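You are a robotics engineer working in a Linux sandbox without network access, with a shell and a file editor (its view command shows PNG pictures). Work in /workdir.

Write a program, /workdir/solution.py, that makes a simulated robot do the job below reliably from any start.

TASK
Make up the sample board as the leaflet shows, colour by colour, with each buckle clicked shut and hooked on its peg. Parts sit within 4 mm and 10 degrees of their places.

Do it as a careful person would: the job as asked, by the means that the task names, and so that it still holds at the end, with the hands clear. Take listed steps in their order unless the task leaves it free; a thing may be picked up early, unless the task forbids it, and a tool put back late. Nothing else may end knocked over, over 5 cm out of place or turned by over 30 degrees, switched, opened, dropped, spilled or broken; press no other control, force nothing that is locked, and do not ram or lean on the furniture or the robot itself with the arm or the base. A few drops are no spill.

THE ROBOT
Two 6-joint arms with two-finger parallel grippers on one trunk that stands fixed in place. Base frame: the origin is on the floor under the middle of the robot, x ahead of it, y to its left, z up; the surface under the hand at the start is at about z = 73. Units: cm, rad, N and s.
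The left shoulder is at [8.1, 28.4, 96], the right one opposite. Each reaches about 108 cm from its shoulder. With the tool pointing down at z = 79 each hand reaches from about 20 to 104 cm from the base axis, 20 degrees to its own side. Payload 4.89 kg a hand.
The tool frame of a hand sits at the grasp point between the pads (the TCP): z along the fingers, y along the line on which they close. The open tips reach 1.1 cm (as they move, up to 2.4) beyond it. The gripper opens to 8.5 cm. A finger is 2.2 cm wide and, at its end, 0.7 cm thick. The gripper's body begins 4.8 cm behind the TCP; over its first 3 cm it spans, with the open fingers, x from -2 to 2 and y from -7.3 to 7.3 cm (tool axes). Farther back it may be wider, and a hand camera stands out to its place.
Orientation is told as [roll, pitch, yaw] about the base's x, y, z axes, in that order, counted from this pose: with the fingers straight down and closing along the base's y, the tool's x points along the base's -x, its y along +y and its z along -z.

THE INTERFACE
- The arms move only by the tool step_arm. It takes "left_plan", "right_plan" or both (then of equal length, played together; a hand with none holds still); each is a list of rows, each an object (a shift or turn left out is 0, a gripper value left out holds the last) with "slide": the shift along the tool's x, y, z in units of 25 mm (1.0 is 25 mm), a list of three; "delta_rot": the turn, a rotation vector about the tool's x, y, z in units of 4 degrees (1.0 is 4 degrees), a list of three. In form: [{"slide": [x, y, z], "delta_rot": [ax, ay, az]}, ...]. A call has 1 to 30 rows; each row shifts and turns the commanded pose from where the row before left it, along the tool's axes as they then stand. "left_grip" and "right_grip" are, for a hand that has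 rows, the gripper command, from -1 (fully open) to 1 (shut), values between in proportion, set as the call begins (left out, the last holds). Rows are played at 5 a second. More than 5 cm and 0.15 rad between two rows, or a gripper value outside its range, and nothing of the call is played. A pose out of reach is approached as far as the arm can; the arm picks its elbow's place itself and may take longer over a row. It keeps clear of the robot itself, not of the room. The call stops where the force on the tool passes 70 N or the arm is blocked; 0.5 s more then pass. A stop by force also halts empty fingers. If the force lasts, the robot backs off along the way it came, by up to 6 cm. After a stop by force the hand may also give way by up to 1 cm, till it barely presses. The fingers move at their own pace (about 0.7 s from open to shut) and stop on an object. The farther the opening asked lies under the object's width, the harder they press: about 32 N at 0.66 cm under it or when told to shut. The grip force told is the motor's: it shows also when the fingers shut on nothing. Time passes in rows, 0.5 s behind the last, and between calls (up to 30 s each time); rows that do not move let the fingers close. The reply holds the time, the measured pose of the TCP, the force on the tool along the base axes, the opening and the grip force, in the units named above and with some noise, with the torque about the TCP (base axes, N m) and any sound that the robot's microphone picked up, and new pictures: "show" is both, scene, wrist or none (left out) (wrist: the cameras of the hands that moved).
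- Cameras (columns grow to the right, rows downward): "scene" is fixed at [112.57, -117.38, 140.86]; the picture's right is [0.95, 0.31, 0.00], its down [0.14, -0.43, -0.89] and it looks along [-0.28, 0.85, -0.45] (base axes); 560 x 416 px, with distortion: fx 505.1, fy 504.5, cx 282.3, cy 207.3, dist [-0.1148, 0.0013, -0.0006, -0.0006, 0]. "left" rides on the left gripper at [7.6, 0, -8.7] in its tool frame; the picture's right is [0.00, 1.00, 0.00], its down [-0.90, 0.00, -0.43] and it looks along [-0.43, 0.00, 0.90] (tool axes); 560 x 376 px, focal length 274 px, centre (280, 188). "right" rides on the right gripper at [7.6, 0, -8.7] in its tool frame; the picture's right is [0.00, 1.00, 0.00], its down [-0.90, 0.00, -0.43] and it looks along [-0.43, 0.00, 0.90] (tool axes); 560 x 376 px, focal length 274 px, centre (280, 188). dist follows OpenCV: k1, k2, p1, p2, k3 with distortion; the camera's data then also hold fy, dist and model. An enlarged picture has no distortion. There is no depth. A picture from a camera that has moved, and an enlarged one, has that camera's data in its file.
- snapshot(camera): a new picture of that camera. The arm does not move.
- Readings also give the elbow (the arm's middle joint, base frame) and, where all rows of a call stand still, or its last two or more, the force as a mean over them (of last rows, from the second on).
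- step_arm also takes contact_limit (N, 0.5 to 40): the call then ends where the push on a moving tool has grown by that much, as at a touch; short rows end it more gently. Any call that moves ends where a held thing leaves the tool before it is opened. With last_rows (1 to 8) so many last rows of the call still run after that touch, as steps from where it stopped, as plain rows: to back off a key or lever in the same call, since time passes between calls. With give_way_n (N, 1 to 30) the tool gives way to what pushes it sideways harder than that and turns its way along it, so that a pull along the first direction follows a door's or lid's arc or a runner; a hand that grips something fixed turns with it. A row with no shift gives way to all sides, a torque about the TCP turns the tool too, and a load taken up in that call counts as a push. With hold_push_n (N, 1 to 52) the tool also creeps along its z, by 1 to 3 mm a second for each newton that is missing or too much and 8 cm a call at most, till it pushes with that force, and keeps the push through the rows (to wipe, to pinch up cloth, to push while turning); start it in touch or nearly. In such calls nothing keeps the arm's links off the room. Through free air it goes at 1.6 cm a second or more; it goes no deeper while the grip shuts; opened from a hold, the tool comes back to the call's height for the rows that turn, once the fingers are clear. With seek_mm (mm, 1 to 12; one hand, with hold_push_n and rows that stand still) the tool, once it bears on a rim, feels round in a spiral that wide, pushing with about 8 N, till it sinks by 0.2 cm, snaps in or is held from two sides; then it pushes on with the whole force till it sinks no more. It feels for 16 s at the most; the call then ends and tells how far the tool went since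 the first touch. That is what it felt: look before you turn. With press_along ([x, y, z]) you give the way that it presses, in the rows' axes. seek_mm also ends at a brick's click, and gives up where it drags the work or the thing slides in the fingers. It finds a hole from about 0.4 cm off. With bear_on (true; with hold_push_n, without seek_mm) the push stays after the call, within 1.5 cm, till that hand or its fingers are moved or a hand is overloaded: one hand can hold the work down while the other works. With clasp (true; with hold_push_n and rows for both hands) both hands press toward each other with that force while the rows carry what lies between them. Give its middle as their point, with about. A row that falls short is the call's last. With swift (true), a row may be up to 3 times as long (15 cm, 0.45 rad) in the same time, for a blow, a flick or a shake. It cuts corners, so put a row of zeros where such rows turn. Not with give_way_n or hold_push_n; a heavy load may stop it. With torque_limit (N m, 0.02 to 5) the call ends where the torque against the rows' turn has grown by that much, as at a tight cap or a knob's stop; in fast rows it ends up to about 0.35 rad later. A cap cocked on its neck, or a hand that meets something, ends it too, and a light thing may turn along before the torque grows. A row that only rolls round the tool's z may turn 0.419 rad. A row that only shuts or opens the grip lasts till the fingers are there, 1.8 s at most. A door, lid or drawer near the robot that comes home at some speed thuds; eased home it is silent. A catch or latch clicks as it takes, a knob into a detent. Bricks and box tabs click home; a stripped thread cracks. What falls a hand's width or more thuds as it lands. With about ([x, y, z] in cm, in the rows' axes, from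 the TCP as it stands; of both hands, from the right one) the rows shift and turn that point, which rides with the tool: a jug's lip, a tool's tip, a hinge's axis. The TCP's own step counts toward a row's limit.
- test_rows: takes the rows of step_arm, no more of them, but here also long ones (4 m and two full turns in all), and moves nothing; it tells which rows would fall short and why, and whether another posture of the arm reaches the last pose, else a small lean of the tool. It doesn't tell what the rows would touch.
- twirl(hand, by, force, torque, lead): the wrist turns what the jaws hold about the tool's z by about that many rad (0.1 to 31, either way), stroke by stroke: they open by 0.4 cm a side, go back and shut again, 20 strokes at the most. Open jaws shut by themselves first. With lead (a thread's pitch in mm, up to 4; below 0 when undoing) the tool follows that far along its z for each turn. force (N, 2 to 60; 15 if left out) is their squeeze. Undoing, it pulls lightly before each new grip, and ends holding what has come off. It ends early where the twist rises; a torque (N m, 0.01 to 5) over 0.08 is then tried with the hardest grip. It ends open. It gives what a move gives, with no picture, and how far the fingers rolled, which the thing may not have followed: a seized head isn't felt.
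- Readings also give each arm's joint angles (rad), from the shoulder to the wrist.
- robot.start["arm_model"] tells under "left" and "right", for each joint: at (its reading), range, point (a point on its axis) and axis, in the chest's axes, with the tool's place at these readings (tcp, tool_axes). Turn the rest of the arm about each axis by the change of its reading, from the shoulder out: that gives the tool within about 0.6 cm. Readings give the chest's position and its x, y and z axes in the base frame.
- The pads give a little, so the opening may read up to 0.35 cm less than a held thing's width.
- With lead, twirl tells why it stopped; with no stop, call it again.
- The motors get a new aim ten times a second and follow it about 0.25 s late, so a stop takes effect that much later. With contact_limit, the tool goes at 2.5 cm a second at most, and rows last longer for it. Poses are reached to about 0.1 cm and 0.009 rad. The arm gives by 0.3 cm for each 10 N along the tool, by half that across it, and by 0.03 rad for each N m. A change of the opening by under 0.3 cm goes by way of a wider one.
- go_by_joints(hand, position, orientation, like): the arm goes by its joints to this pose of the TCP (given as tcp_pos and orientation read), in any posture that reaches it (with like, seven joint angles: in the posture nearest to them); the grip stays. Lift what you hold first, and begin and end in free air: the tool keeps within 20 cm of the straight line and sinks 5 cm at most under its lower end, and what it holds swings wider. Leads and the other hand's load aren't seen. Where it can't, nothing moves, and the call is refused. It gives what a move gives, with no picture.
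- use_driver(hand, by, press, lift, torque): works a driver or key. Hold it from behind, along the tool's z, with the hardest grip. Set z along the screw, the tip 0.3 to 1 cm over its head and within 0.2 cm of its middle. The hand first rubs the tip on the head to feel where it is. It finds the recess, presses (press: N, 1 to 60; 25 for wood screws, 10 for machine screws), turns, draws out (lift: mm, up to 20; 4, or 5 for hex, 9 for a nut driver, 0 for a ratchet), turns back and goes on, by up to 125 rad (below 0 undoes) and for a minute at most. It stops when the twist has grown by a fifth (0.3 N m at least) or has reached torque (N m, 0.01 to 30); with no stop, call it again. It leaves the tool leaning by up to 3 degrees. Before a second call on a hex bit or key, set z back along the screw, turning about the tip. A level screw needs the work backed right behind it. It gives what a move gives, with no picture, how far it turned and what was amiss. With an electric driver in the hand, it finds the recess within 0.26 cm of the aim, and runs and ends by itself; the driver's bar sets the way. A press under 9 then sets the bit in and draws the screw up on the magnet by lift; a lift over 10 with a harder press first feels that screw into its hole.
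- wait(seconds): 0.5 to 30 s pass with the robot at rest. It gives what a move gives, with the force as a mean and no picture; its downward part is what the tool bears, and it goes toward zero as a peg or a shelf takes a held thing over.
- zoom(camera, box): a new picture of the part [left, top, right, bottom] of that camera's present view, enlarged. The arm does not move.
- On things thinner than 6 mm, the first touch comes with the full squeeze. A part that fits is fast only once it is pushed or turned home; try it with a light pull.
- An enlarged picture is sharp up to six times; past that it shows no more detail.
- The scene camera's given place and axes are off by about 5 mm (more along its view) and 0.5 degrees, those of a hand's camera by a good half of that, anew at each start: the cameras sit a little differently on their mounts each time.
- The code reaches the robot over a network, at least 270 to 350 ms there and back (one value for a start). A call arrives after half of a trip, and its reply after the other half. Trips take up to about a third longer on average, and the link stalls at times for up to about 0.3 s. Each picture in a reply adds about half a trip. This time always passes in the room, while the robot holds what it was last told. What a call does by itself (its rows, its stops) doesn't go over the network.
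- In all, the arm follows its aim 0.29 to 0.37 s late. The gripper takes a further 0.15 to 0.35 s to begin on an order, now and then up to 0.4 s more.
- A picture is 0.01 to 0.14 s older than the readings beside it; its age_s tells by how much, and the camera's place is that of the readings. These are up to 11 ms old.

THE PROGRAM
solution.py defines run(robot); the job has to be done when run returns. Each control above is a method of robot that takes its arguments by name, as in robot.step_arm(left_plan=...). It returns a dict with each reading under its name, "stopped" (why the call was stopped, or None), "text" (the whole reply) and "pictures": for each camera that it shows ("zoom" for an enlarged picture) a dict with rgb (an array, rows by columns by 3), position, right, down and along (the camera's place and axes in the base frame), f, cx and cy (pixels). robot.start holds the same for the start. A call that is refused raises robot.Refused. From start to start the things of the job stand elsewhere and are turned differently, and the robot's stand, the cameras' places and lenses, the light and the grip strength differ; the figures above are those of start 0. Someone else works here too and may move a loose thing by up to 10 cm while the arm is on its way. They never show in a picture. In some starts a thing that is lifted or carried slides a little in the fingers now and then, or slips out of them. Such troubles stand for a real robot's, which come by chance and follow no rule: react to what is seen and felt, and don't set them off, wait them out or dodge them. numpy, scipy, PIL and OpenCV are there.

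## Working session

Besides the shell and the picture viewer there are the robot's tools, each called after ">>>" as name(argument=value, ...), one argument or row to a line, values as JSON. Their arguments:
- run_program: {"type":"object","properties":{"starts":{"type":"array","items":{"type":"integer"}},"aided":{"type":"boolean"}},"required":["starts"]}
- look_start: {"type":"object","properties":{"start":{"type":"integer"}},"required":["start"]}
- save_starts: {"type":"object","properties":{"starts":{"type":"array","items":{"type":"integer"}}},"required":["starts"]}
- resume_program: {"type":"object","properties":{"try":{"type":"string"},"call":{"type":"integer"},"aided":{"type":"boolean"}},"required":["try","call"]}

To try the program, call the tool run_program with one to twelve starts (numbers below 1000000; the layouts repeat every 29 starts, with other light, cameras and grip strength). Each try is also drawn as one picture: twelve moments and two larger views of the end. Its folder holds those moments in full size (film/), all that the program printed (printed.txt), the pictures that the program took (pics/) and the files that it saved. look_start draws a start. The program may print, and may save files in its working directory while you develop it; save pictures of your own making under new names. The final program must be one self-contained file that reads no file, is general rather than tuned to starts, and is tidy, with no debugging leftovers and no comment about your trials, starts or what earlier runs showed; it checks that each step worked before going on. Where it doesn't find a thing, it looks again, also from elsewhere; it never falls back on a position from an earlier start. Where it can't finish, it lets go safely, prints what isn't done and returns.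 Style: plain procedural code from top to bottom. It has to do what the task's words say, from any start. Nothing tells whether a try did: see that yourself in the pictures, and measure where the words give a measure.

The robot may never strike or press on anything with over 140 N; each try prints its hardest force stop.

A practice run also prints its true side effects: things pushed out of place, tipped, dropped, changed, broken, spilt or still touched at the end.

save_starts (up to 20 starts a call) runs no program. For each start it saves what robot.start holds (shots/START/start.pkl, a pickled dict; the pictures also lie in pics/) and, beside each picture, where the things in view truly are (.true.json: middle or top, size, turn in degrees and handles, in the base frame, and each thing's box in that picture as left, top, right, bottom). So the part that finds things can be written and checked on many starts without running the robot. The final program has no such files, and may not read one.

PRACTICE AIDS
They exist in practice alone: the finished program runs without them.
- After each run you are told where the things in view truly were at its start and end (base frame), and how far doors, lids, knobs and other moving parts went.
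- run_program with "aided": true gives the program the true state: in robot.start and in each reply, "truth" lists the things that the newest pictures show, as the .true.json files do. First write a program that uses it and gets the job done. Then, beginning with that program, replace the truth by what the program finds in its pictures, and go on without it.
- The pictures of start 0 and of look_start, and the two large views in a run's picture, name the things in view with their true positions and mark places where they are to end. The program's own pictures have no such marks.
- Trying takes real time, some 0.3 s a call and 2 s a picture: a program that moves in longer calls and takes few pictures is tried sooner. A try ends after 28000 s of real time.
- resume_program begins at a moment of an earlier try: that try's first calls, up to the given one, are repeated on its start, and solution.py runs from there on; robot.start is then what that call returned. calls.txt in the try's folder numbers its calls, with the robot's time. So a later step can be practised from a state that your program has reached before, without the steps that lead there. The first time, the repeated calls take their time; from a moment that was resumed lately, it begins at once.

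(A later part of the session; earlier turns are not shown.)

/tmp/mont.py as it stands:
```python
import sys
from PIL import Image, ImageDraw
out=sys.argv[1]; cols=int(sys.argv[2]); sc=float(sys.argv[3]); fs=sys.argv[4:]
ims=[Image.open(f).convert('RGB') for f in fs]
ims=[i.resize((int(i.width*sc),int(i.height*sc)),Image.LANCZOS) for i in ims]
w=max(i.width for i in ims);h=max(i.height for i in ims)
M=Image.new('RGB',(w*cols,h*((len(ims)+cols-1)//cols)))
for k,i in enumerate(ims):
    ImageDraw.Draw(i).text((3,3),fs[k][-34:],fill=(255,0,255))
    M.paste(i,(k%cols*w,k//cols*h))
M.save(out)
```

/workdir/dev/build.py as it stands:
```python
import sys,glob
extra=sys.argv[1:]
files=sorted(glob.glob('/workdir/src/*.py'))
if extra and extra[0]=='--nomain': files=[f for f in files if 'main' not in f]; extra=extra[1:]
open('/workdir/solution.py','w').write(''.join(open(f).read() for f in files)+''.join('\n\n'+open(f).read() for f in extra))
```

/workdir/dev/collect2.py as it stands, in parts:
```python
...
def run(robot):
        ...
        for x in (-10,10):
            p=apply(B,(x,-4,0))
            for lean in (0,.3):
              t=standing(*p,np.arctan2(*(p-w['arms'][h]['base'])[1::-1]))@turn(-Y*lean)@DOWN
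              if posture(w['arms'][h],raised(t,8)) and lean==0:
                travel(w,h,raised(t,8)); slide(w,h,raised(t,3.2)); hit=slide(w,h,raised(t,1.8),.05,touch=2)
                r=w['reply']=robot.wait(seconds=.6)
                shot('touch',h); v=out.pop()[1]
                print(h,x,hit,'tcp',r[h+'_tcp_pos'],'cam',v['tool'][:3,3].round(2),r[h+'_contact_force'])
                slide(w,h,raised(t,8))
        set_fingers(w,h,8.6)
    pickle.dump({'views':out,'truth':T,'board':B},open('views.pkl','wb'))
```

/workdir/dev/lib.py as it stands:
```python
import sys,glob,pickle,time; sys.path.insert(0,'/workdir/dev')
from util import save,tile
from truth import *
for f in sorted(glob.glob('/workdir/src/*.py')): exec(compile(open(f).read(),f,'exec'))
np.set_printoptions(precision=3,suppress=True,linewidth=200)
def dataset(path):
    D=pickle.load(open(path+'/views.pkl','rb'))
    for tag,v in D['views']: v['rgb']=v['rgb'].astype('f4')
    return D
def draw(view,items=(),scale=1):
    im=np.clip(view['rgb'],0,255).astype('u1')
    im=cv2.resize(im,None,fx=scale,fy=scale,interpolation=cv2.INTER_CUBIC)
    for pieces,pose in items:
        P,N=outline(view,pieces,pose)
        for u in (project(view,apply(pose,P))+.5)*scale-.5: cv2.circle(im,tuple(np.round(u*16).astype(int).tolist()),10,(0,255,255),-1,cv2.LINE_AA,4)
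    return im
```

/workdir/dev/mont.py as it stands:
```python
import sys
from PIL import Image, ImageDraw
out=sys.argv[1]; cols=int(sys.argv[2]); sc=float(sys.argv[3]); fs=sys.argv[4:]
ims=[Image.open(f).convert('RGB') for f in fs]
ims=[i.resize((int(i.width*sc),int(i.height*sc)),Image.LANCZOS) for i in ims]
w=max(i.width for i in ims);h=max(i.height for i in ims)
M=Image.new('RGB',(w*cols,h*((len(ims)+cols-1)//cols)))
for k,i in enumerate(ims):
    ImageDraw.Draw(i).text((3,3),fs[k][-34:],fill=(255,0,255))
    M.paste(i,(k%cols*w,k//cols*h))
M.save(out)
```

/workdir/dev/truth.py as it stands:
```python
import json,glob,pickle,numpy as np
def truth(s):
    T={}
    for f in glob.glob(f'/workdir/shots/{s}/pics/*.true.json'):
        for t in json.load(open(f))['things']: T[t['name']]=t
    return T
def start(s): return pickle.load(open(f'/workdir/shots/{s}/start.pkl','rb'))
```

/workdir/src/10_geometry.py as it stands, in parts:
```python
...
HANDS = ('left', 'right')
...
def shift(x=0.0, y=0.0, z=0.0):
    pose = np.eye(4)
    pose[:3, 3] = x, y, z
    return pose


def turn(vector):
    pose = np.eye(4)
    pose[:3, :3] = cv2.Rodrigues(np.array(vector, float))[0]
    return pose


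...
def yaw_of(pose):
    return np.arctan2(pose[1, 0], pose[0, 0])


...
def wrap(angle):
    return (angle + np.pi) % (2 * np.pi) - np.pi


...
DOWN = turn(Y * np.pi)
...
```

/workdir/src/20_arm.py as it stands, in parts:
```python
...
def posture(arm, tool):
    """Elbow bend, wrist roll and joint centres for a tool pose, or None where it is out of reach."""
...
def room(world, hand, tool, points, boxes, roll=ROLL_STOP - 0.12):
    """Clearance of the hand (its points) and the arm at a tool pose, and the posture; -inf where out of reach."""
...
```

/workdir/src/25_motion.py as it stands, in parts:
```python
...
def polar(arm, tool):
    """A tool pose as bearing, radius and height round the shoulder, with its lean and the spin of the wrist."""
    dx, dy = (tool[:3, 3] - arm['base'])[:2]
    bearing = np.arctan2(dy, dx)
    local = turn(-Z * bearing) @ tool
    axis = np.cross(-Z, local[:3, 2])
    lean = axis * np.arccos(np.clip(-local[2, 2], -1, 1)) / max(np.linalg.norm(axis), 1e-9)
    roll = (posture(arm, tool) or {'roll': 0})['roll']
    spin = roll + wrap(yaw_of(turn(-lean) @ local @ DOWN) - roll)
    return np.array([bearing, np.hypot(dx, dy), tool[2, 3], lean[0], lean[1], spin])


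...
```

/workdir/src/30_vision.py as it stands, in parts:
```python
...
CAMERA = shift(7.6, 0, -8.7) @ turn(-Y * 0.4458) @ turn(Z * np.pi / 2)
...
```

>>> run_program(
  starts=[0,13,16,19],
  aided=true,
)

```text
start 0: the program crashed; ended at 55 s after 20 calls; force stops 0; side effects: none; picture: runs/011_start0/film.png
truly, at the start (base frame, cm): sample board middle [86.1, -3.4, 74.2], turned -47.0 degrees; red buckle socket middle [105.7, -31.5, 73.6], turned -60.0 degrees; red cord toggle middle [81.3, -22.1, 74.7], turned -133.0 degrees; yellow buckle socket middle [64.8, 8.7, 73.6], turned -55.0 degrees; yellow cord toggle middle [76.9, -23.2, 74.7], turned -127.0 degrees; green buckle socket middle [107.3, -22.4, 73.6], turned -58.0 degrees; green cord toggle middle [54.5, 18.4, 74.7], turned -88.0 degrees; black buckle socket middle [63.9, 20.1, 73.6], turned -25.0 degrees; black cord toggle middle [94.4, -34.2, 74.7], turned 27.0 degrees; blue sign middle [75.8, 27.3, 76.5], turned 20.0 degrees; red buckle clip middle [66.1, -6.7, 73.6], turned -21.0 degrees; yellow buckle clip middle [86.5, -25.5, 73.6], turned -30.0 degrees; green buckle clip middle [56.2, 1.5, 73.6], turned -65.0 degrees; black buckle clip middle [96.6, -26.9, 73.6], turned -35.0 degrees; green webbing roll middle [84.4, 38.4, 76.7], turned 45.0 degrees; sign rest middle [75.8, 27.3, 73.7], turned 20.0 degrees
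truly, at the end (base frame, cm): sample board middle [86.1, -3.4, 74.2], turned -47.0 degrees; red buckle socket middle [105.7, -31.5, 73.6], turned -60.0 degrees; red cord toggle middle [81.3, -22.1, 74.7], turned -133.0 degrees; yellow buckle socket middle [64.8, 8.7, 73.6], turned -55.0 degrees; yellow cord toggle middle [76.9, -23.2, 74.7], turned -127.0 degrees; green buckle socket middle [107.3, -22.4, 73.6], turned -58.0 degrees; green cord toggle middle [54.5, 18.4, 74.7], turned -88.0 degrees; black buckle socket middle [63.9, 20.1, 73.6], turned -25.0 degrees; black cord toggle middle [94.4, -34.2, 74.7], turned 27.0 degrees; blue sign middle [75.8, 27.3, 76.5], turned 20.0 degrees; red buckle clip middle [66.1, -6.7, 73.6], turned -21.0 degrees; yellow buckle clip middle [86.5, -25.5, 73.6], turned -30.0 degrees; green buckle clip middle [56.2, 1.5, 73.6], turned -65.0 degrees; black buckle clip middle [96.6, -26.9, 73.6], turned -35.0 degrees; sample board leaflet middle [103.9, 8.6, 86.3], turned -46.0 degrees; sign rest middle [75.8, 27.3, 73.7], turned 20.0 degrees
Traceback (most recent call last):
  File "solution.py", line 712, in run
    travel(w,h,t); shot('cal',h,apply(B,block(-14,14,-9,7,0,0)))
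    ~~~~~~^^^^^^^
  File "solution.py", line 384, in travel
    follow(world, hand, route(world, hand, goal))
                        ~~~~~^^^^^^^^^^^^^^^^^^^
  File "solution.py", line 370, in route
    raise Trouble('no clear way for the %s hand' % hand)
<run_path>.Trouble: no clear way for the left hand

start 13: the program crashed; ended at 54 s after 20 calls; force stops 0; side effects: none; picture: runs/011_start13/film.png
truly, at the start (base frame, cm): sample board middle [71.4, 52.4, 74.2], turned 1.0 degrees; red buckle socket middle [104.6, 63.6, 73.6], turned 23.0 degrees; red cord toggle middle [47.7, 36.7, 74.7], turned -28.0 degrees; yellow buckle socket middle [51.9, 62.7, 73.6], turned -13.0 degrees; yellow cord toggle middle [74.3, 67.8, 74.7], turned -10.0 degrees; green buckle socket middle [96.5, 66.1, 73.6], turned -32.0 degrees; green cord toggle middle [72.2, 31.5, 74.7], turned -111.0 degrees; black buckle socket middle [39.0, 45.2, 73.6], turned 15.0 degrees; black cord toggle middle [92.6, 46.2, 74.7], turned 119.0 degrees; blue sign middle [43.0, 64.5, 76.5], turned 46.0 degrees; red buckle clip middle [49.6, 51.1, 73.6], turned -11.0 degrees; yellow buckle clip middle [94.5, 53.1, 73.6], turned 39.0 degrees; green buckle clip middle [57.0, 37.4, 73.6], turned -5.0 degrees; black buckle clip middle [100.9, 42.2, 73.6], turned 12.0 degrees; sign rest middle [43.0, 64.5, 73.7], turned 46.0 degrees; green webbing roll middle [42.5, 86.8, 76.7], turned 90.0 degrees
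truly, at the end (base frame, cm): sample board middle [71.4, 52.4, 74.2], turned 1.0 degrees; red buckle socket middle [104.6, 63.6, 73.6], turned 23.0 degrees; red cord toggle middle [47.7, 36.7, 74.7], turned -28.0 degrees; yellow buckle socket middle [51.9, 62.7, 73.6], turned -13.0 degrees; yellow cord toggle middle [74.3, 67.8, 74.7], turned -10.0 degrees; green buckle socket middle [96.5, 66.1, 73.6], turned -32.0 degrees; green cord toggle middle [72.2, 31.5, 74.7], turned -111.0 degrees; black buckle socket middle [39.0, 45.2, 73.6], turned 15.0 degrees; black cord toggle middle [92.6, 46.2, 74.7], turned 119.0 degrees; blue sign middle [43.0, 64.5, 76.5], turned 46.0 degrees; red buckle clip middle [49.6, 51.1, 73.6], turned -11.0 degrees; yellow buckle clip middle [94.5, 53.1, 73.6], turned 39.0 degrees; green buckle clip middle [57.0, 37.4, 73.6], turned -5.0 degrees; black buckle clip middle [100.9, 42.2, 73.6], turned 12.0 degrees; sign rest middle [43.0, 64.5, 73.7], turned 46.0 degrees; sample board leaflet middle [72.8, 81.8, 86.3], turned 1.0 degrees
Traceback (most recent call last):
  File "solution.py", line 712, in run
    travel(w,h,t); shot('cal',h,apply(B,block(-14,14,-9,7,0,0)))
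    ~~~~~~^^^^^^^
  File "solution.py", line 384, in travel
    follow(world, hand, route(world, hand, goal))
                        ~~~~~^^^^^^^^^^^^^^^^^^^
  File "solution.py", line 370, in route
    raise Trouble('no clear way for the %s hand' % hand)
<run_path>.Trouble: no clear way for the left hand

start 16: the program crashed; ended at 54 s after 20 calls; force stops 0; side effects: none; picture: runs/011_start16/film.png
truly, at the start (base frame, cm): sample board middle [80.0, -9.9, 74.2], turned 140.0 degrees; red buckle socket middle [98.2, -38.7, 73.6], turned -19.0 degrees; red cord toggle middle [64.3, 2.7, 74.7], turned -29.0 degrees; yellow buckle socket middle [70.0, 10.3, 73.6], turned -68.0 degrees; yellow cord toggle middle [95.6, -20.8, 74.7], turned 71.0 degrees; green buckle socket middle [100.3, -25.1, 73.6], turned -39.0 degrees; green cord toggle middle [78.7, -27.1, 74.7], turned -50.0 degrees; black buckle socket middle [51.1, 8.6, 73.6], turned -33.0 degrees; black cord toggle middle [49.8, -7.9, 74.7], turned 131.0 degrees; blue sign middle [59.0, 18.6, 76.5], turned 22.0 degrees; red buckle clip middle [58.0, -11.4, 73.6], turned -70.0 degrees; yellow buckle clip middle [92.5, -32.1, 73.6], turned -33.0 degrees; green buckle clip middle [56.4, -0.5, 73.6], turned -50.0 degrees; black buckle clip middle [73.5, -34.8, 73.6], turned -69.0 degrees; sign rest middle [59.0, 18.6, 73.7], turned 22.0 degrees; green webbing roll middle [77.3, 31.3, 76.7], turned 45.0 degrees
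truly, at the end (base frame, cm): sample board middle [80.0, -9.9, 74.2], turned 140.0 degrees; red buckle socket middle [98.2, -38.7, 73.6], turned -19.0 degrees; red cord toggle middle [64.3, 2.7, 74.7], turned -29.0 degrees; yellow buckle socket middle [70.0, 10.3, 73.6], turned -68.0 degrees; yellow cord toggle middle [95.6, -20.8, 74.7], turned 71.0 degrees; green buckle socket middle [100.3, -25.1, 73.6], turned -39.0 degrees; green cord toggle middle [78.7, -27.1, 74.7], turned -50.0 degrees; black buckle socket middle [51.1, 8.6, 73.6], turned -33.0 degrees; black cord toggle middle [49.8, -7.9, 74.7], turned 131.0 degrees; blue sign middle [59.0, 18.6, 76.5], turned 22.0 degrees; red buckle clip middle [58.0, -11.4, 73.6], turned -70.0 degrees; yellow buckle clip middle [92.5, -32.1, 73.6], turned -33.0 degrees; green buckle clip middle [56.4, -0.5, 73.6], turned -50.0 degrees; black buckle clip middle [73.5, -34.8, 73.6], turned -69.0 degrees; sample board leaflet middle [100.0, 1.7, 86.3], turned -44.0 degrees; sign rest middle [59.0, 18.6, 73.7], turned 22.0 degrees
Traceback (most recent call last):
  File "solution.py", line 712, in run
    travel(w,h,t); shot('cal',h,apply(B,block(-14,14,-9,7,0,0)))
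    ~~~~~~^^^^^^^
  File "solution.py", line 384, in travel
    follow(world, hand, route(world, hand, goal))
                        ~~~~~^^^^^^^^^^^^^^^^^^^
  File "solution.py", line 370, in route
    raise Trouble('no clear way for the %s hand' % hand)
<run_path>.Trouble: no clear way for the left hand

start 19: the program crashed; ended at 57 s after 20 calls; force stops 0; side effects: none; picture: runs/011_start19/film.png
truly, at the start (base frame, cm): sample board middle [87.7, -12.4, 74.2], turned -86.0 degrees; red buckle socket middle [86.6, -44.2, 73.6], turned -82.0 degrees; red cord toggle middle [66.6, -29.8, 74.7], turned 124.0 degrees; yellow buckle socket middle [94.1, 8.0, 73.6], turned -103.0 degrees; yellow cord toggle middle [73.9, -23.7, 74.7], turned 4.0 degrees; green buckle socket middle [95.8, -39.3, 73.6], turned -91.0 degrees; green cord toggle middle [73.2, -8.1, 74.7], turned -34.0 degrees; black buckle socket middle [78.9, 20.9, 73.6], turned -84.0 degrees; black cord toggle middle [65.5, -6.9, 74.7], turned -180.0 degrees; blue sign middle [93.4, 16.0, 76.5], turned -28.0 degrees; red buckle clip middle [69.5, -1.4, 73.6], turned -80.0 degrees; yellow buckle clip middle [82.5, -35.4, 73.6], turned -105.0 degrees; green buckle clip middle [77.7, 10.2, 73.6], turned -62.0 degrees; black buckle clip middle [72.7, -42.5, 73.6], turned -107.0 degrees; sign rest middle [93.4, 16.0, 73.7], turned -28.0 degrees
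truly, at the end (base frame, cm): sample board middle [87.7, -12.4, 74.2], turned -86.0 degrees; red buckle socket middle [86.6, -44.2, 73.6], turned -82.0 degrees; red cord toggle middle [66.6, -29.8, 74.7], turned 124.0 degrees; yellow buckle socket middle [94.1, 8.0, 73.6], turned -103.0 degrees; yellow cord toggle middle [73.9, -23.7, 74.7], turned 4.0 degrees; green buckle socket middle [95.8, -39.3, 73.6], turned -91.0 degrees; green cord toggle middle [73.2, -8.1, 74.7], turned -34.0 degrees; black buckle socket middle [78.9, 20.9, 73.6], turned -84.0 degrees; black cord toggle middle [65.5, -6.9, 74.7], turned -180.0 degrees; blue sign middle [93.4, 16.0, 76.5], turned -28.0 degrees; red buckle clip middle [69.5, -1.4, 73.6], turned -80.0 degrees; yellow buckle clip middle [82.5, -35.4, 73.6], turned -105.0 degrees; green buckle clip middle [77.7, 10.2, 73.6], turned -62.0 degrees; black buckle clip middle [72.7, -42.5, 73.6], turned -107.0 degrees; sample board leaflet middle [110.8, -12.9, 86.3], turned -92.0 degrees; sign rest middle [93.4, 16.0, 73.7], turned -28.0 degrees
Traceback (most recent call last):
  File "solution.py", line 712, in run
    travel(w,h,t); shot('cal',h,apply(B,block(-14,14,-9,7,0,0)))
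    ~~~~~~^^^^^^^
  File "solution.py", line 384, in travel
    follow(world, hand, route(world, hand, goal))
                        ~~~~~^^^^^^^^^^^^^^^^^^^
  File "solution.py", line 370, in route
    raise Trouble('no clear way for the %s hand' % hand)
<run_path>.Trouble: no clear way for the left hand
```

```bash
cd /workdir; cat > dev/fake.py <<'E'
import sys; sys.path.insert(0,'/workdir/dev')
from lib import *
import lib
class Fake:
    class Refused(Exception): pass
    def __init__(s,n):
        s.start=dict(start(n)); s.state={k:v for k,v in s.start.items() if not isinstance(v,dict)}
        s.start['truth']=list(truth(n).values()); s.calls=0; s.rows=0
        s.state['stopped']=None; s.state['text']=''
    def pose(s,h):
        return shift(*s.state[h+'_tcp_pos'])@turn(Rotation.from_euler('xyz',s.state[h+'_orientation']).as_rotvec())@DOWN
    def step_arm(s,**k):
        s.calls+=1
        for h in HANDS:
            if h+'_plan' in k:
                T=s.pose(h); assert 1<=len(k[h+'_plan'])<=30
                for r in k[h+'_plan']:
                    s.rows+=1
                    d=np.array(r.get('slide',(0,0,0)))*2.5; a=np.array(r.get('delta_rot',(0,0,0)))*np.radians(4)
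                    assert np.linalg.norm(d)<=5 and np.linalg.norm(a)<=.15,(d,a)
                    T=T@shift(*d)@turn(a)
                s.state[h+'_tcp_pos']=T[:3,3].tolist(); s.state[h+'_orientation']=Rotation.from_matrix((T@DOWN)[:3,:3]).as_euler('xyz').tolist()
                if h+'_grip' in k: s.state[h+'_gripper_width']=4.27*(1-k[h+'_grip'])
        return dict(s.state)
    def pic(s,h):
        C=s.pose(h)@CAMERA
        return dict(rgb=np.zeros((376,560,3),'u1'),right=C[:3,0],down=C[:3,1],along=C[:3,2],position=C[:3,3],f=273.5,cx=280,cy=188)
    def snapshot(s,camera): return dict(s.state,pictures={camera:s.pic(camera)})
    def zoom(s,camera,box): return dict(s.state,pictures={'zoom':s.pic(camera)})
    def wait(s,seconds): return dict(s.state)
E
cat > /tmp/t1.py <<'E'
import sys; sys.path.insert(0,'/workdir/dev')
from fake import *
exec(open('/workdir/dev/collect2.py').read().replace("pickle.dump","print"+"('ok') and pickle.dump"),lib.__dict__)
R=Fake(0)
try: lib.run(R)
except Trouble as e:
    tb=sys.exc_info()[2]
    while tb.tb_next: tb=tb.tb_next
    L=tb.tb_frame.f_locals
    print(L['need'],L['ends'],L['first'],L['last'])
    for p in L['poses']: print(p[:3,3],room(L['world'],L['hand'],p,L['points'],L['boxes'],3.03)[0],(posture(L['arm'],p) or {}).get('roll'))
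    print(L['goal'],L['poses'][-1])
E
python3 /tmp/t1.py
```

```text
2.0 [np.float64(16.094011570508233), np.float64(9.189128770980902)] [-0.575 83.133 92.11   0.313 -0.5    0.56 ] [-0.47  84.098 86.271 -0.167 -0.446 -3.95 ]
[73.639 -1.878 93.518] 17.636921425455863 -0.39843813724576094
[71.541 -0.518 94.925] 19.175157483087883 -0.39537900399886033
[69.444  0.843 96.333] 20.76055634204666 -0.3920798680713548
[67.346  2.203 97.74 ] 22.39537703450437 -0.38851107590211853
[65.249  3.564 99.148] 23.938490465407565 -0.3846378303291722
[ 63.151   4.924 100.555] 25.691592935310723 -0.3804190126815254
[ 61.054   6.285 101.963] 27.42007818249249 -0.37580566182013314
[ 58.957   7.645 103.37 ] 28.82754808696076 -0.3707389861365958
[ 56.859   9.005 104.778] 30.235017991429032 -0.365147729812737
[ 54.762  10.366 106.185] 31.642487895897318 -0.3589446308048843
[ 52.664  11.726 107.593] 33.04995780036559 -0.35202157645366666
[ 50.567  13.087 109.   ] 34.45742770483386 -0.3442428505935667
[ 50.663  13.191 109.   ] 34.1970547441062 -0.2295592974320904
[ 50.759  13.295 109.   ] 33.95159164692613 -0.11481382393431959
[ 50.854  13.4   109.   ] 33.722764484318986 -6.831688936800441e-06
[ 50.949  13.505 109.   ] 33.51204771964366 0.11486132034794351
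[ 51.044  13.61  109.   ] 33.32066295638923 0.22979031446225856
[ 51.139  13.715 109.   ] 33.149581372295344 0.34477987289438444
[ 51.234  13.821 109.   ] 32.999529568666645 0.4598297566491988
[ 51.328  13.927 109.   ] 32.87099851538335 0.5749397643989733
[ 51.422  14.034 109.   ] 32.764255231240625 0.690109731474611
[ 51.516  14.14  109.   ] 32.6793568064391 0.805339528941071
[ 51.609  14.247 109.   ] 32.61616634970626 0.9206290627531297
[ 51.703  14.355 109.   ] 32.57437042690174 1.0359782729878968
[ 51.796  14.462 109.   ] 32.55349755113937 1.1513871331507692
[ 51.889  14.57  109.   ] 32.55293728637132 1.2668556495517336
[ 51.981  14.678 109.   ] 32.571959536796555 1.3823838607491516
[ 52.073  14.787 109.   ] 32.60973361299746 1.4979718370583517
[ 52.166  14.896 109.   ] 32.65341255271379 1.6136196801225446
[ 52.257  15.005 109.   ] 32.63450720433816 1.7293275225437403
[ 52.349  15.114 109.   ] 32.63386207174905 1.8450955275715009
[ 52.44   15.224 109.   ] 32.65092458128778 1.9609238888475138
[ 52.531  15.334 109.   ] 32.685075893431446 2.076812830204088
[ 52.622  15.444 109.   ] 32.73564418736602 2.1927626055148095
[ 52.712  15.555 109.   ] 32.80191649703086 2.3087734985956967
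[ 52.803  15.666 109.   ] 32.88314889781823 2.4248458231553047
[ 52.893  15.777 109.   ] 32.97857489382491 2.540979922792307
[ 52.982  15.888 109.   ] 33.08741190852999 2.6571761710392
[ 53.072  16.    109.   ] 33.20886583590823 2.773434971450815
[ 53.161  16.112 109.   ] 33.34213366316963 2.8897567577364325
[ 53.25   16.224 109.   ] 33.486404229428985 3.0061419939343343
[ 53.339  16.337 109.   ] -inf 3.1225911746277037
[ 53.427  16.45  109.   ] -inf -3.044080481978762
[ 53.515  16.563 109.   ] 33.97696684549612 -2.9275018050449773
[ 53.603  16.676 109.   ] 34.156907326652814 -2.810857513839108
[ 53.691  16.79  109.   ] 34.34358696883385 -2.694146988647881
[ 53.778  16.904 109.   ] 34.47561814153208 -2.5773695775482497
[ 53.865  17.019 109.   ] 34.281668543758386 -2.460524595963739
[ 53.952  17.133 109.   ] 34.091161373012085 -2.3436113261859037
[ 54.039  17.248 109.   ] 33.90524172171858 -2.2266290168616756
[ 54.125  17.363 109.   ] 33.72509028865839 -2.10957688244745
[ 54.211  17.479 109.   ] 33.55192353606223 -1.9924541026306721
[ 56.268  16.433 107.252] 31.803550475476627 -2.0124863828155126
[ 58.325  15.387 105.503] 30.055177414891034 -2.0304776187740883
[ 60.382  14.341 103.755] 28.306804354305427 -2.0467272462213035
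[ 62.439  13.295 102.007] 26.558431293719835 -2.061478463662057
[ 64.496  12.249 100.258] 24.810058233134228 -2.0749309150754653
[66.553 11.203 98.51 ] 23.061685172548636 -2.0872500729814343
[68.61  10.157 96.761] 21.31331211196303 -2.0985742855891085
[70.667  9.111 95.013] 19.564939051377436 -2.1090201418930894
[72.724  8.065 93.265] 17.2986508334311 -2.1186866068051184
[74.781  7.018 91.516] 15.097284080828027 -2.127658244268459
[76.838  5.972 89.768] 13.119670885882261 -2.136007755451539
[78.895  4.926 88.02 ] 11.11015755855288 -2.1437979965357785
[80.952  3.88  86.271] 9.189128770980902 -2.151083596831985
[[ 0.22  -0.925  0.31  80.952]
 [-0.884 -0.323 -0.337  3.88 ]
 [ 0.412 -0.2   -0.889 86.271]
 [ 0.     0.     0.     1.   ]] [[ 0.22  -0.925  0.31  80.952]
 [-0.884 -0.323 -0.337  3.88 ]
 [ 0.412 -0.2   -0.889 86.271]
 [ 0.     0.     0.     1.   ]]
```

```bash
cd /workdir; python3 - <<'E'
s=open('src/25_motion.py').read()
s=s.replace("spin = roll + wrap(yaw_of(turn(-lean) @ local @ DOWN) - roll)","spin = wrap(yaw_of(turn(-lean) @ local @ DOWN) + roll) - roll")
open('src/25_motion.py','w').write(s)
E
cat > /tmp/t1.py <<'E'
import sys; sys.path.insert(0,'/workdir/dev')
from fake import *
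exec(open('/workdir/dev/collect2.py').read().replace("pickle.dump","0 and pickle.dump").replace("print(h,x","0 and print(h,x"),lib.__dict__)
for s in range(29):
  R=Fake(s); t=time.time()
  try: lib.run(R); print(s,'ok',R.calls,R.rows,'%.1f'%(time.time()-t),end='; ')
  except Trouble as e:
    tb=sys.exc_info()[2]
    while tb.tb_next: tb=tb.tb_next
    L=tb.tb_frame.f_locals
    print(s,L['need'],L['ends'],L['first'],L['last'])
E
python3 /tmp/t1.py; python3 dev/build.py dev/collect2.py
```

```text
0 ok 46 637 1.1; 1 ok 46 635 1.2; 2 ok 46 636 1.2; 3 ok 42 562 1.3; 4 ok 46 640 1.2; 5 ok 48 644 1.2; 6 ok 42 547 1.3; 7 ok 46 634 1.2; 8 ok 46 635 1.1; 9 ok 46 637 1.1; 10 ok 41 584 1.1; 11 ok 46 638 1.2; 12 ok 46 635 1.2; 13 ok 42 555 1.4; 14 ok 46 638 1.1; 15 ok 46 631 1.0; 16 ok 46 632 1.2; 17 ok 37 521 1.1; 18 ok 46 636 1.1; 19 ok 46 640 1.1; 20 ok 46 634 1.1; 21 ok 42 550 1.4; 22 ok 46 633 1.1; 23 ok 46 637 1.1; 24 ok 46 632 1.1; 25 ok 46 637 1.2; 26 ok 46 634 1.2; 27 ok 46 635 1.2; 28 ok 46 630 1.3; 
```

>>> run_program(
  starts=[0,13,16,19],
  aided=true,
)

```text
start 0: the program ran to its end; ended at 182 s after 65 calls; force stops 0; side effects: none; picture: runs/012_start0/film.png
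truly, at the start (base frame, cm): sample board middle [86.1, -3.4, 74.2], turned -47.0 degrees; red buckle socket middle [105.7, -31.5, 73.6], turned -60.0 degrees; red cord toggle middle [81.3, -22.1, 74.7], turned -133.0 degrees; yellow buckle socket middle [64.8, 8.7, 73.6], turned -55.0 degrees; yellow cord toggle middle [76.9, -23.2, 74.7], turned -127.0 degrees; green buckle socket middle [107.3, -22.4, 73.6], turned -58.0 degrees; green cord toggle middle [54.5, 18.4, 74.7], turned -88.0 degrees; black buckle socket middle [63.9, 20.1, 73.6], turned -25.0 degrees; black cord toggle middle [94.4, -34.2, 74.7], turned 27.0 degrees; blue sign middle [75.8, 27.3, 76.5], turned 20.0 degrees; red buckle clip middle [66.1, -6.7, 73.6], turned -21.0 degrees; yellow buckle clip middle [86.5, -25.5, 73.6], turned -30.0 degrees; green buckle clip middle [56.2, 1.5, 73.6], turned -65.0 degrees; black buckle clip middle [96.6, -26.9, 73.6], turned -35.0 degrees; green webbing roll middle [84.4, 38.4, 76.7], turned 45.0 degrees; sign rest middle [75.8, 27.3, 73.7], turned 20.0 degrees
truly, at the end (base frame, cm): sample board middle [86.1, -3.4, 74.2], turned -47.0 degrees; red buckle socket middle [105.7, -31.5, 73.6], turned -60.0 degrees; red cord toggle middle [81.3, -22.1, 74.7], turned -133.0 degrees; yellow buckle socket middle [64.8, 8.7, 73.6], turned -55.0 degrees; yellow cord toggle middle [76.9, -23.2, 74.7], turned -127.0 degrees; green buckle socket middle [107.3, -22.4, 73.6], turned -58.0 degrees; green cord toggle middle [54.5, 18.4, 74.7], turned -88.0 degrees; black buckle socket middle [63.9, 20.1, 73.6], turned -25.0 degrees; black cord toggle middle [94.4, -34.2, 74.7], turned 27.0 degrees; blue sign middle [75.8, 27.3, 76.5], turned 20.0 degrees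; red buckle clip middle [66.1, -6.7, 73.6], turned -21.0 degrees; yellow buckle clip middle [86.5, -25.5, 73.6], turned -30.0 degrees; green buckle clip middle [56.2, 1.5, 73.6], turned -65.0 degrees; black buckle clip middle [96.6, -26.9, 73.6], turned -35.0 degrees; sample board leaflet middle [103.9, 8.6, 86.3], turned -46.0 degrees; yellow webbing roll middle [131.0, -8.3, 76.7], turned 45.0 degrees
left -10 True tcp [76.31, 1.12, 76.6] cam [76.34  1.26 76.67] [-0.1, 0.0, -0.7]
right -10 True tcp [76.33, 1.25, 76.59] cam [76.31  1.2  76.57] [0.6, -0.4, -1.0]
right 10 True tcp [90.0, -13.32, 76.58] cam [ 90.01 -13.35  76.56] [0.2, -0.4, 0.2]

start 13: the program crashed; ended at 125 s after 46 calls; force stops 0; side effects: none; picture: runs/012_start13/film.png
truly, at the start (base frame, cm): sample board middle [71.4, 52.4, 74.2], turned 1.0 degrees; red buckle socket middle [104.6, 63.6, 73.6], turned 23.0 degrees; red cord toggle middle [47.7, 36.7, 74.7], turned -28.0 degrees; yellow buckle socket middle [51.9, 62.7, 73.6], turned -13.0 degrees; yellow cord toggle middle [74.3, 67.8, 74.7], turned -10.0 degrees; green buckle socket middle [96.5, 66.1, 73.6], turned -32.0 degrees; green cord toggle middle [72.2, 31.5, 74.7], turned -111.0 degrees; black buckle socket middle [39.0, 45.2, 73.6], turned 15.0 degrees; black cord toggle middle [92.6, 46.2, 74.7], turned 119.0 degrees; blue sign middle [43.0, 64.5, 76.5], turned 46.0 degrees; red buckle clip middle [49.6, 51.1, 73.6], turned -11.0 degrees; yellow buckle clip middle [94.5, 53.1, 73.6], turned 39.0 degrees; green buckle clip middle [57.0, 37.4, 73.6], turned -5.0 degrees; black buckle clip middle [100.9, 42.2, 73.6], turned 12.0 degrees; sign rest middle [43.0, 64.5, 73.7], turned 46.0 degrees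; green webbing roll middle [42.5, 86.8, 76.7], turned 90.0 degrees
truly, at the end (base frame, cm): sample board middle [73.4, 57.1, 74.2], turned 3.0 degrees; red buckle socket middle [104.6, 63.6, 73.6], turned 23.0 degrees; red cord toggle middle [47.7, 36.7, 74.7], turned -28.0 degrees; yellow buckle socket middle [51.9, 62.7, 73.6], turned -13.0 degrees; yellow cord toggle middle [74.3, 67.8, 74.7], turned -10.0 degrees; green buckle socket middle [96.5, 66.1, 73.6], turned -32.0 degrees; green cord toggle middle [72.2, 31.5, 74.7], turned -111.0 degrees; black buckle socket middle [39.0, 45.2, 73.6], turned 15.0 degrees; black cord toggle middle [92.6, 46.2, 74.7], turned 119.0 degrees; blue sign middle [43.0, 64.5, 76.5], turned 46.0 degrees; red buckle clip middle [49.6, 51.1, 73.6], turned -11.0 degrees; yellow buckle clip middle [94.5, 53.1, 73.6], turned 39.0 degrees; green buckle clip middle [57.0, 37.4, 73.6], turned -5.0 degrees; black buckle clip middle [100.9, 42.2, 73.6], turned 12.0 degrees; sign rest middle [43.0, 64.5, 73.7], turned 46.0 degrees; sample board leaflet middle [72.8, 81.8, 86.3], turned 1.0 degrees
left -10 True tcp [61.36, 48.27, 76.58] cam [61.23 48.34 76.65] [0.6, 0.8, 0.1]
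left 10 True tcp [81.58, 48.66, 76.58] cam [81.47 48.74 76.65] [0.8, -0.2, 0.0]
Traceback (most recent call last):
  File "solution.py", line 712, in run
    travel(w,h,t); shot('cal',h,apply(B,block(-14,14,-9,7,0,0)))
    ~~~~~~^^^^^^^
  File "solution.py", line 384, in travel
    follow(world, hand, route(world, hand, goal))
    ~~~~~~^^^^^^^^^^^^^^^^^^^^^^^^^^^^^^^^^^^^^^^
  File "solution.py", line 290, in follow
    raise Trouble('the %s hand fell short of its goal' % hand)
<run_path>.Trouble: the right hand fell short of its goal

start 16: the program ran to its end; ended at 179 s after 65 calls; force stops 0; side effects: none; picture: runs/012_start16/film.png
truly, at the start (base frame, cm): sample board middle [80.0, -9.9, 74.2], turned 140.0 degrees; red buckle socket middle [98.2, -38.7, 73.6], turned -19.0 degrees; red cord toggle middle [64.3, 2.7, 74.7], turned -29.0 degrees; yellow buckle socket middle [70.0, 10.3, 73.6], turned -68.0 degrees; yellow cord toggle middle [95.6, -20.8, 74.7], turned 71.0 degrees; green buckle socket middle [100.3, -25.1, 73.6], turned -39.0 degrees; green cord toggle middle [78.7, -27.1, 74.7], turned -50.0 degrees; black buckle socket middle [51.1, 8.6, 73.6], turned -33.0 degrees; black cord toggle middle [49.8, -7.9, 74.7], turned 131.0 degrees; blue sign middle [59.0, 18.6, 76.5], turned 22.0 degrees; red buckle clip middle [58.0, -11.4, 73.6], turned -70.0 degrees; yellow buckle clip middle [92.5, -32.1, 73.6], turned -33.0 degrees; green buckle clip middle [56.4, -0.5, 73.6], turned -50.0 degrees; black buckle clip middle [73.5, -34.8, 73.6], turned -69.0 degrees; sign rest middle [59.0, 18.6, 73.7], turned 22.0 degrees; green webbing roll middle [77.3, 31.3, 76.7], turned 45.0 degrees
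truly, at the end (base frame, cm): sample board middle [80.0, -9.9, 74.2], turned 140.0 degrees; red buckle socket middle [98.2, -38.7, 73.6], turned -19.0 degrees; red cord toggle middle [64.3, 2.7, 74.7], turned -29.0 degrees; yellow buckle socket middle [70.0, 10.3, 73.6], turned -68.0 degrees; yellow cord toggle middle [95.6, -20.8, 74.7], turned 71.0 degrees; green buckle socket middle [100.3, -25.1, 73.6], turned -39.0 degrees; green cord toggle middle [78.7, -27.1, 74.7], turned -50.0 degrees; black buckle socket middle [51.1, 8.6, 73.6], turned -33.0 degrees; black cord toggle middle [49.8, -7.9, 74.7], turned 131.0 degrees; blue sign middle [59.0, 18.6, 76.5], turned 22.0 degrees; red buckle clip middle [58.0, -11.4, 73.6], turned -70.0 degrees; yellow buckle clip middle [92.5, -32.1, 73.6], turned -33.0 degrees; green buckle clip middle [56.4, -0.5, 73.6], turned -50.0 degrees; black buckle clip middle [73.5, -34.8, 73.6], turned -69.0 degrees; sample board leaflet middle [100.0, 1.7, 86.3], turned -44.0 degrees; sign rest middle [59.0, 18.6, 73.7], turned 22.0 degrees
left 10 True tcp [74.89, -0.39, 76.58] cam [74.97 -0.31 76.63] [-0.4, 1.1, -0.7]
right -10 True tcp [90.18, -13.11, 76.57] cam [ 90.14 -13.15  76.57] [0.4, 0.3, 0.8]
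right 10 True tcp [75.08, -0.45, 76.57] cam [75.09 -0.51 76.54] [-0.2, 0.7, 0.3]

start 19: the program ran to its end; ended at 183 s after 65 calls; force stops 0; side effects: none; picture: runs/012_start19/film.png
truly, at the start (base frame, cm): sample board middle [87.7, -12.4, 74.2], turned -86.0 degrees; red buckle socket middle [86.6, -44.2, 73.6], turned -82.0 degrees; red cord toggle middle [66.6, -29.8, 74.7], turned 124.0 degrees; yellow buckle socket middle [94.1, 8.0, 73.6], turned -103.0 degrees; yellow cord toggle middle [73.9, -23.7, 74.7], turned 4.0 degrees; green buckle socket middle [95.8, -39.3, 73.6], turned -91.0 degrees; green cord toggle middle [73.2, -8.1, 74.7], turned -34.0 degrees; black buckle socket middle [78.9, 20.9, 73.6], turned -84.0 degrees; black cord toggle middle [65.5, -6.9, 74.7], turned -180.0 degrees; blue sign middle [93.4, 16.0, 76.5], turned -28.0 degrees; red buckle clip middle [69.5, -1.4, 73.6], turned -80.0 degrees; yellow buckle clip middle [82.5, -35.4, 73.6], turned -105.0 degrees; green buckle clip middle [77.7, 10.2, 73.6], turned -62.0 degrees; black buckle clip middle [72.7, -42.5, 73.6], turned -107.0 degrees; sign rest middle [93.4, 16.0, 73.7], turned -28.0 degrees
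truly, at the end (base frame, cm): sample board middle [87.7, -12.4, 74.2], turned -86.0 degrees; red buckle socket middle [86.6, -44.2, 73.6], turned -82.0 degrees; red cord toggle middle [66.6, -29.8, 74.7], turned 124.0 degrees; yellow buckle socket middle [94.1, 8.0, 73.6], turned -103.0 degrees; yellow cord toggle middle [73.9, -23.7, 74.7], turned 4.0 degrees; green buckle socket middle [95.8, -39.3, 73.6], turned -91.0 degrees; green cord toggle middle [73.2, -8.1, 74.7], turned -34.0 degrees; black buckle socket middle [78.9, 20.9, 73.6], turned -84.0 degrees; black cord toggle middle [65.5, -6.9, 74.7], turned -180.0 degrees; blue sign middle [93.4, 16.0, 76.5], turned -28.0 degrees; red buckle clip middle [69.5, -1.4, 73.6], turned -80.0 degrees; yellow buckle clip middle [82.5, -35.4, 73.6], turned -105.0 degrees; green buckle clip middle [77.7, 10.2, 73.6], turned -62.0 degrees; black buckle clip middle [72.7, -42.5, 73.6], turned -107.0 degrees; sample board leaflet middle [110.8, -12.9, 86.3], turned -92.0 degrees; sign rest middle [93.4, 16.0, 73.7], turned -28.0 degrees
left -10 True tcp [83.05, -2.56, 76.58] cam [82.99 -2.65 76.6 ] [-0.1, -0.4, 0.4]
right -10 True tcp [83.01, -2.64, 76.58] cam [82.93 -2.67 76.55] [0.2, 0.1, -0.5]
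right 10 True tcp [84.43, -22.61, 76.59] cam [ 84.38 -22.6   76.53] [-0.2, 0.1, 0.6]
```

View /workdir/runs/012_start13/film.png

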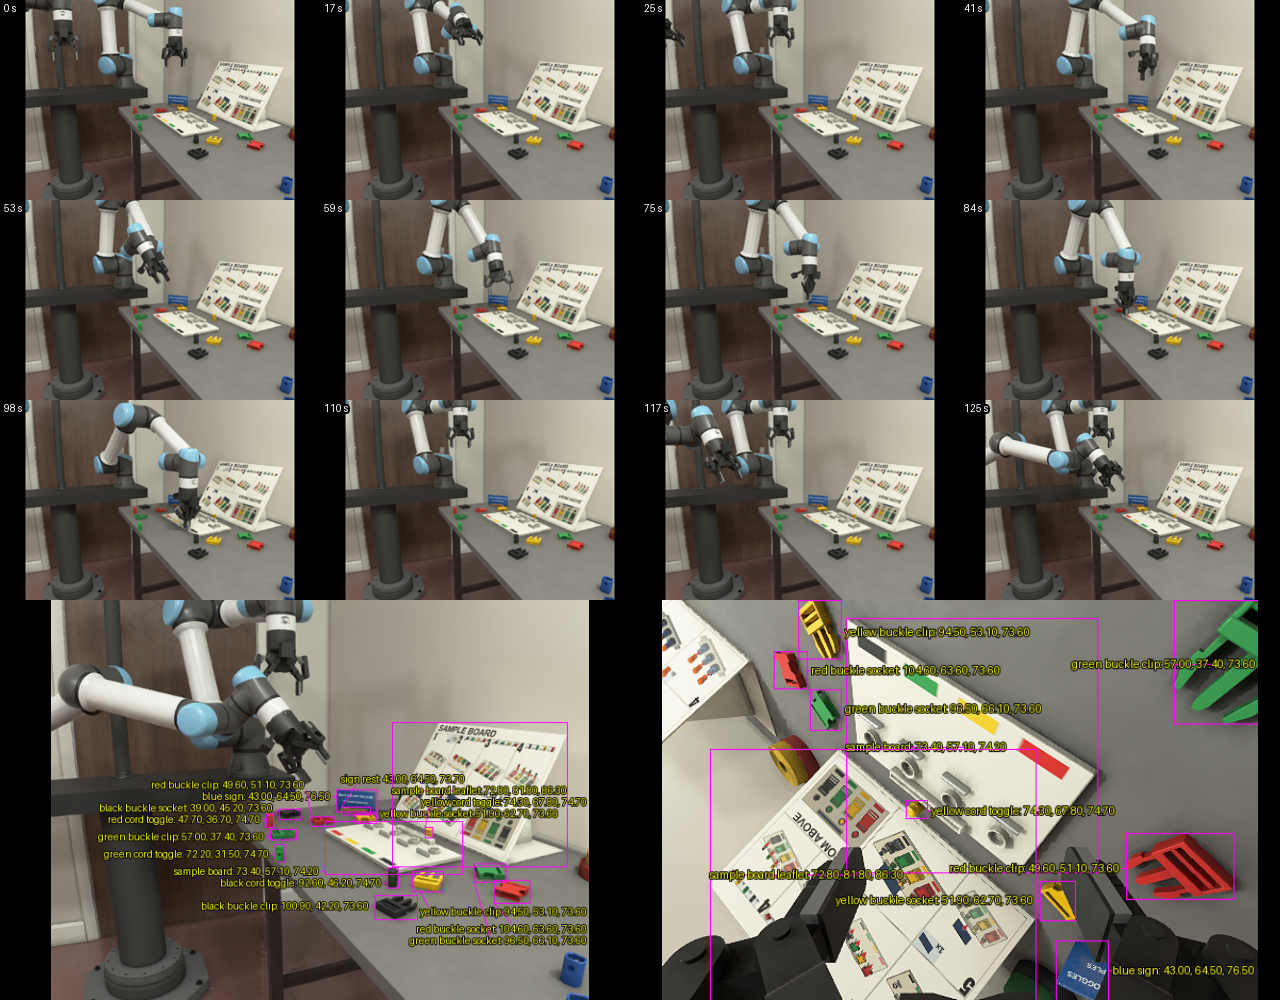

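```bash
cd /workdir; tail -32 runs/012_start13/calls.txt | tr '\n' ';'; ls runs/012_start13/pics/*.png | tr '\n' ' '; python3 dev/mont.py /tmp/b.png 4 .6 $(ls runs/012_start13/pics/*.png | tail -n +4)
```

```text
15 40.9 s step_arm;16 41.2 s zoom;17 47.8 s step_arm;18 48.1 s zoom;19 53.1 s step_arm;20 53.4 s zoom;21 58.8 s step_arm;22 59.1 s zoom;23 63.6 s step_arm;24 63.9 s zoom;25 66.1 s step_arm;26 67.5 s step_arm;27 74.5 s step_arm;28 77.2 s step_arm;29 79.2 s step_arm;30 84.2 s step_arm;31 85.6 s wait;32 85.9 s snapshot;33 88.0 s step_arm;34 90.9 s step_arm;35 92.9 s step_arm;36 98.0 s step_arm;37 99.4 s wait;38 99.7 s snapshot;39 101.9 s step_arm;40 103.9 s step_arm;41 105.3 s step_arm;42 110.0 s step_arm;43 117.1 s step_arm;44 120.7 s step_arm;45 121.0 s zoom;46 124.4 s step_arm;runs/012_start13/pics/000_left.png runs/012_start13/pics/000_right.png runs/012_start13/pics/000_scene.png runs/012_start13/pics/005_left.png runs/012_start13/pics/008_left.png runs/012_start13/pics/012_right.png runs/012_start13/pics/014_right.png runs/012_start13/pics/018_zoom.png runs/012_start13/pics/021_zoom.png runs/012_start13/pics/024_zoom.png runs/012_start13/pics/027_zoom.png runs/012_start13/pics/030_zoom.png runs/012_start13/pics/032_zoom.png runs/012_start13/pics/043_left.png runs/012_start13/pics/051_left.png runs/012_start13/pics/061_zoom.png 
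```

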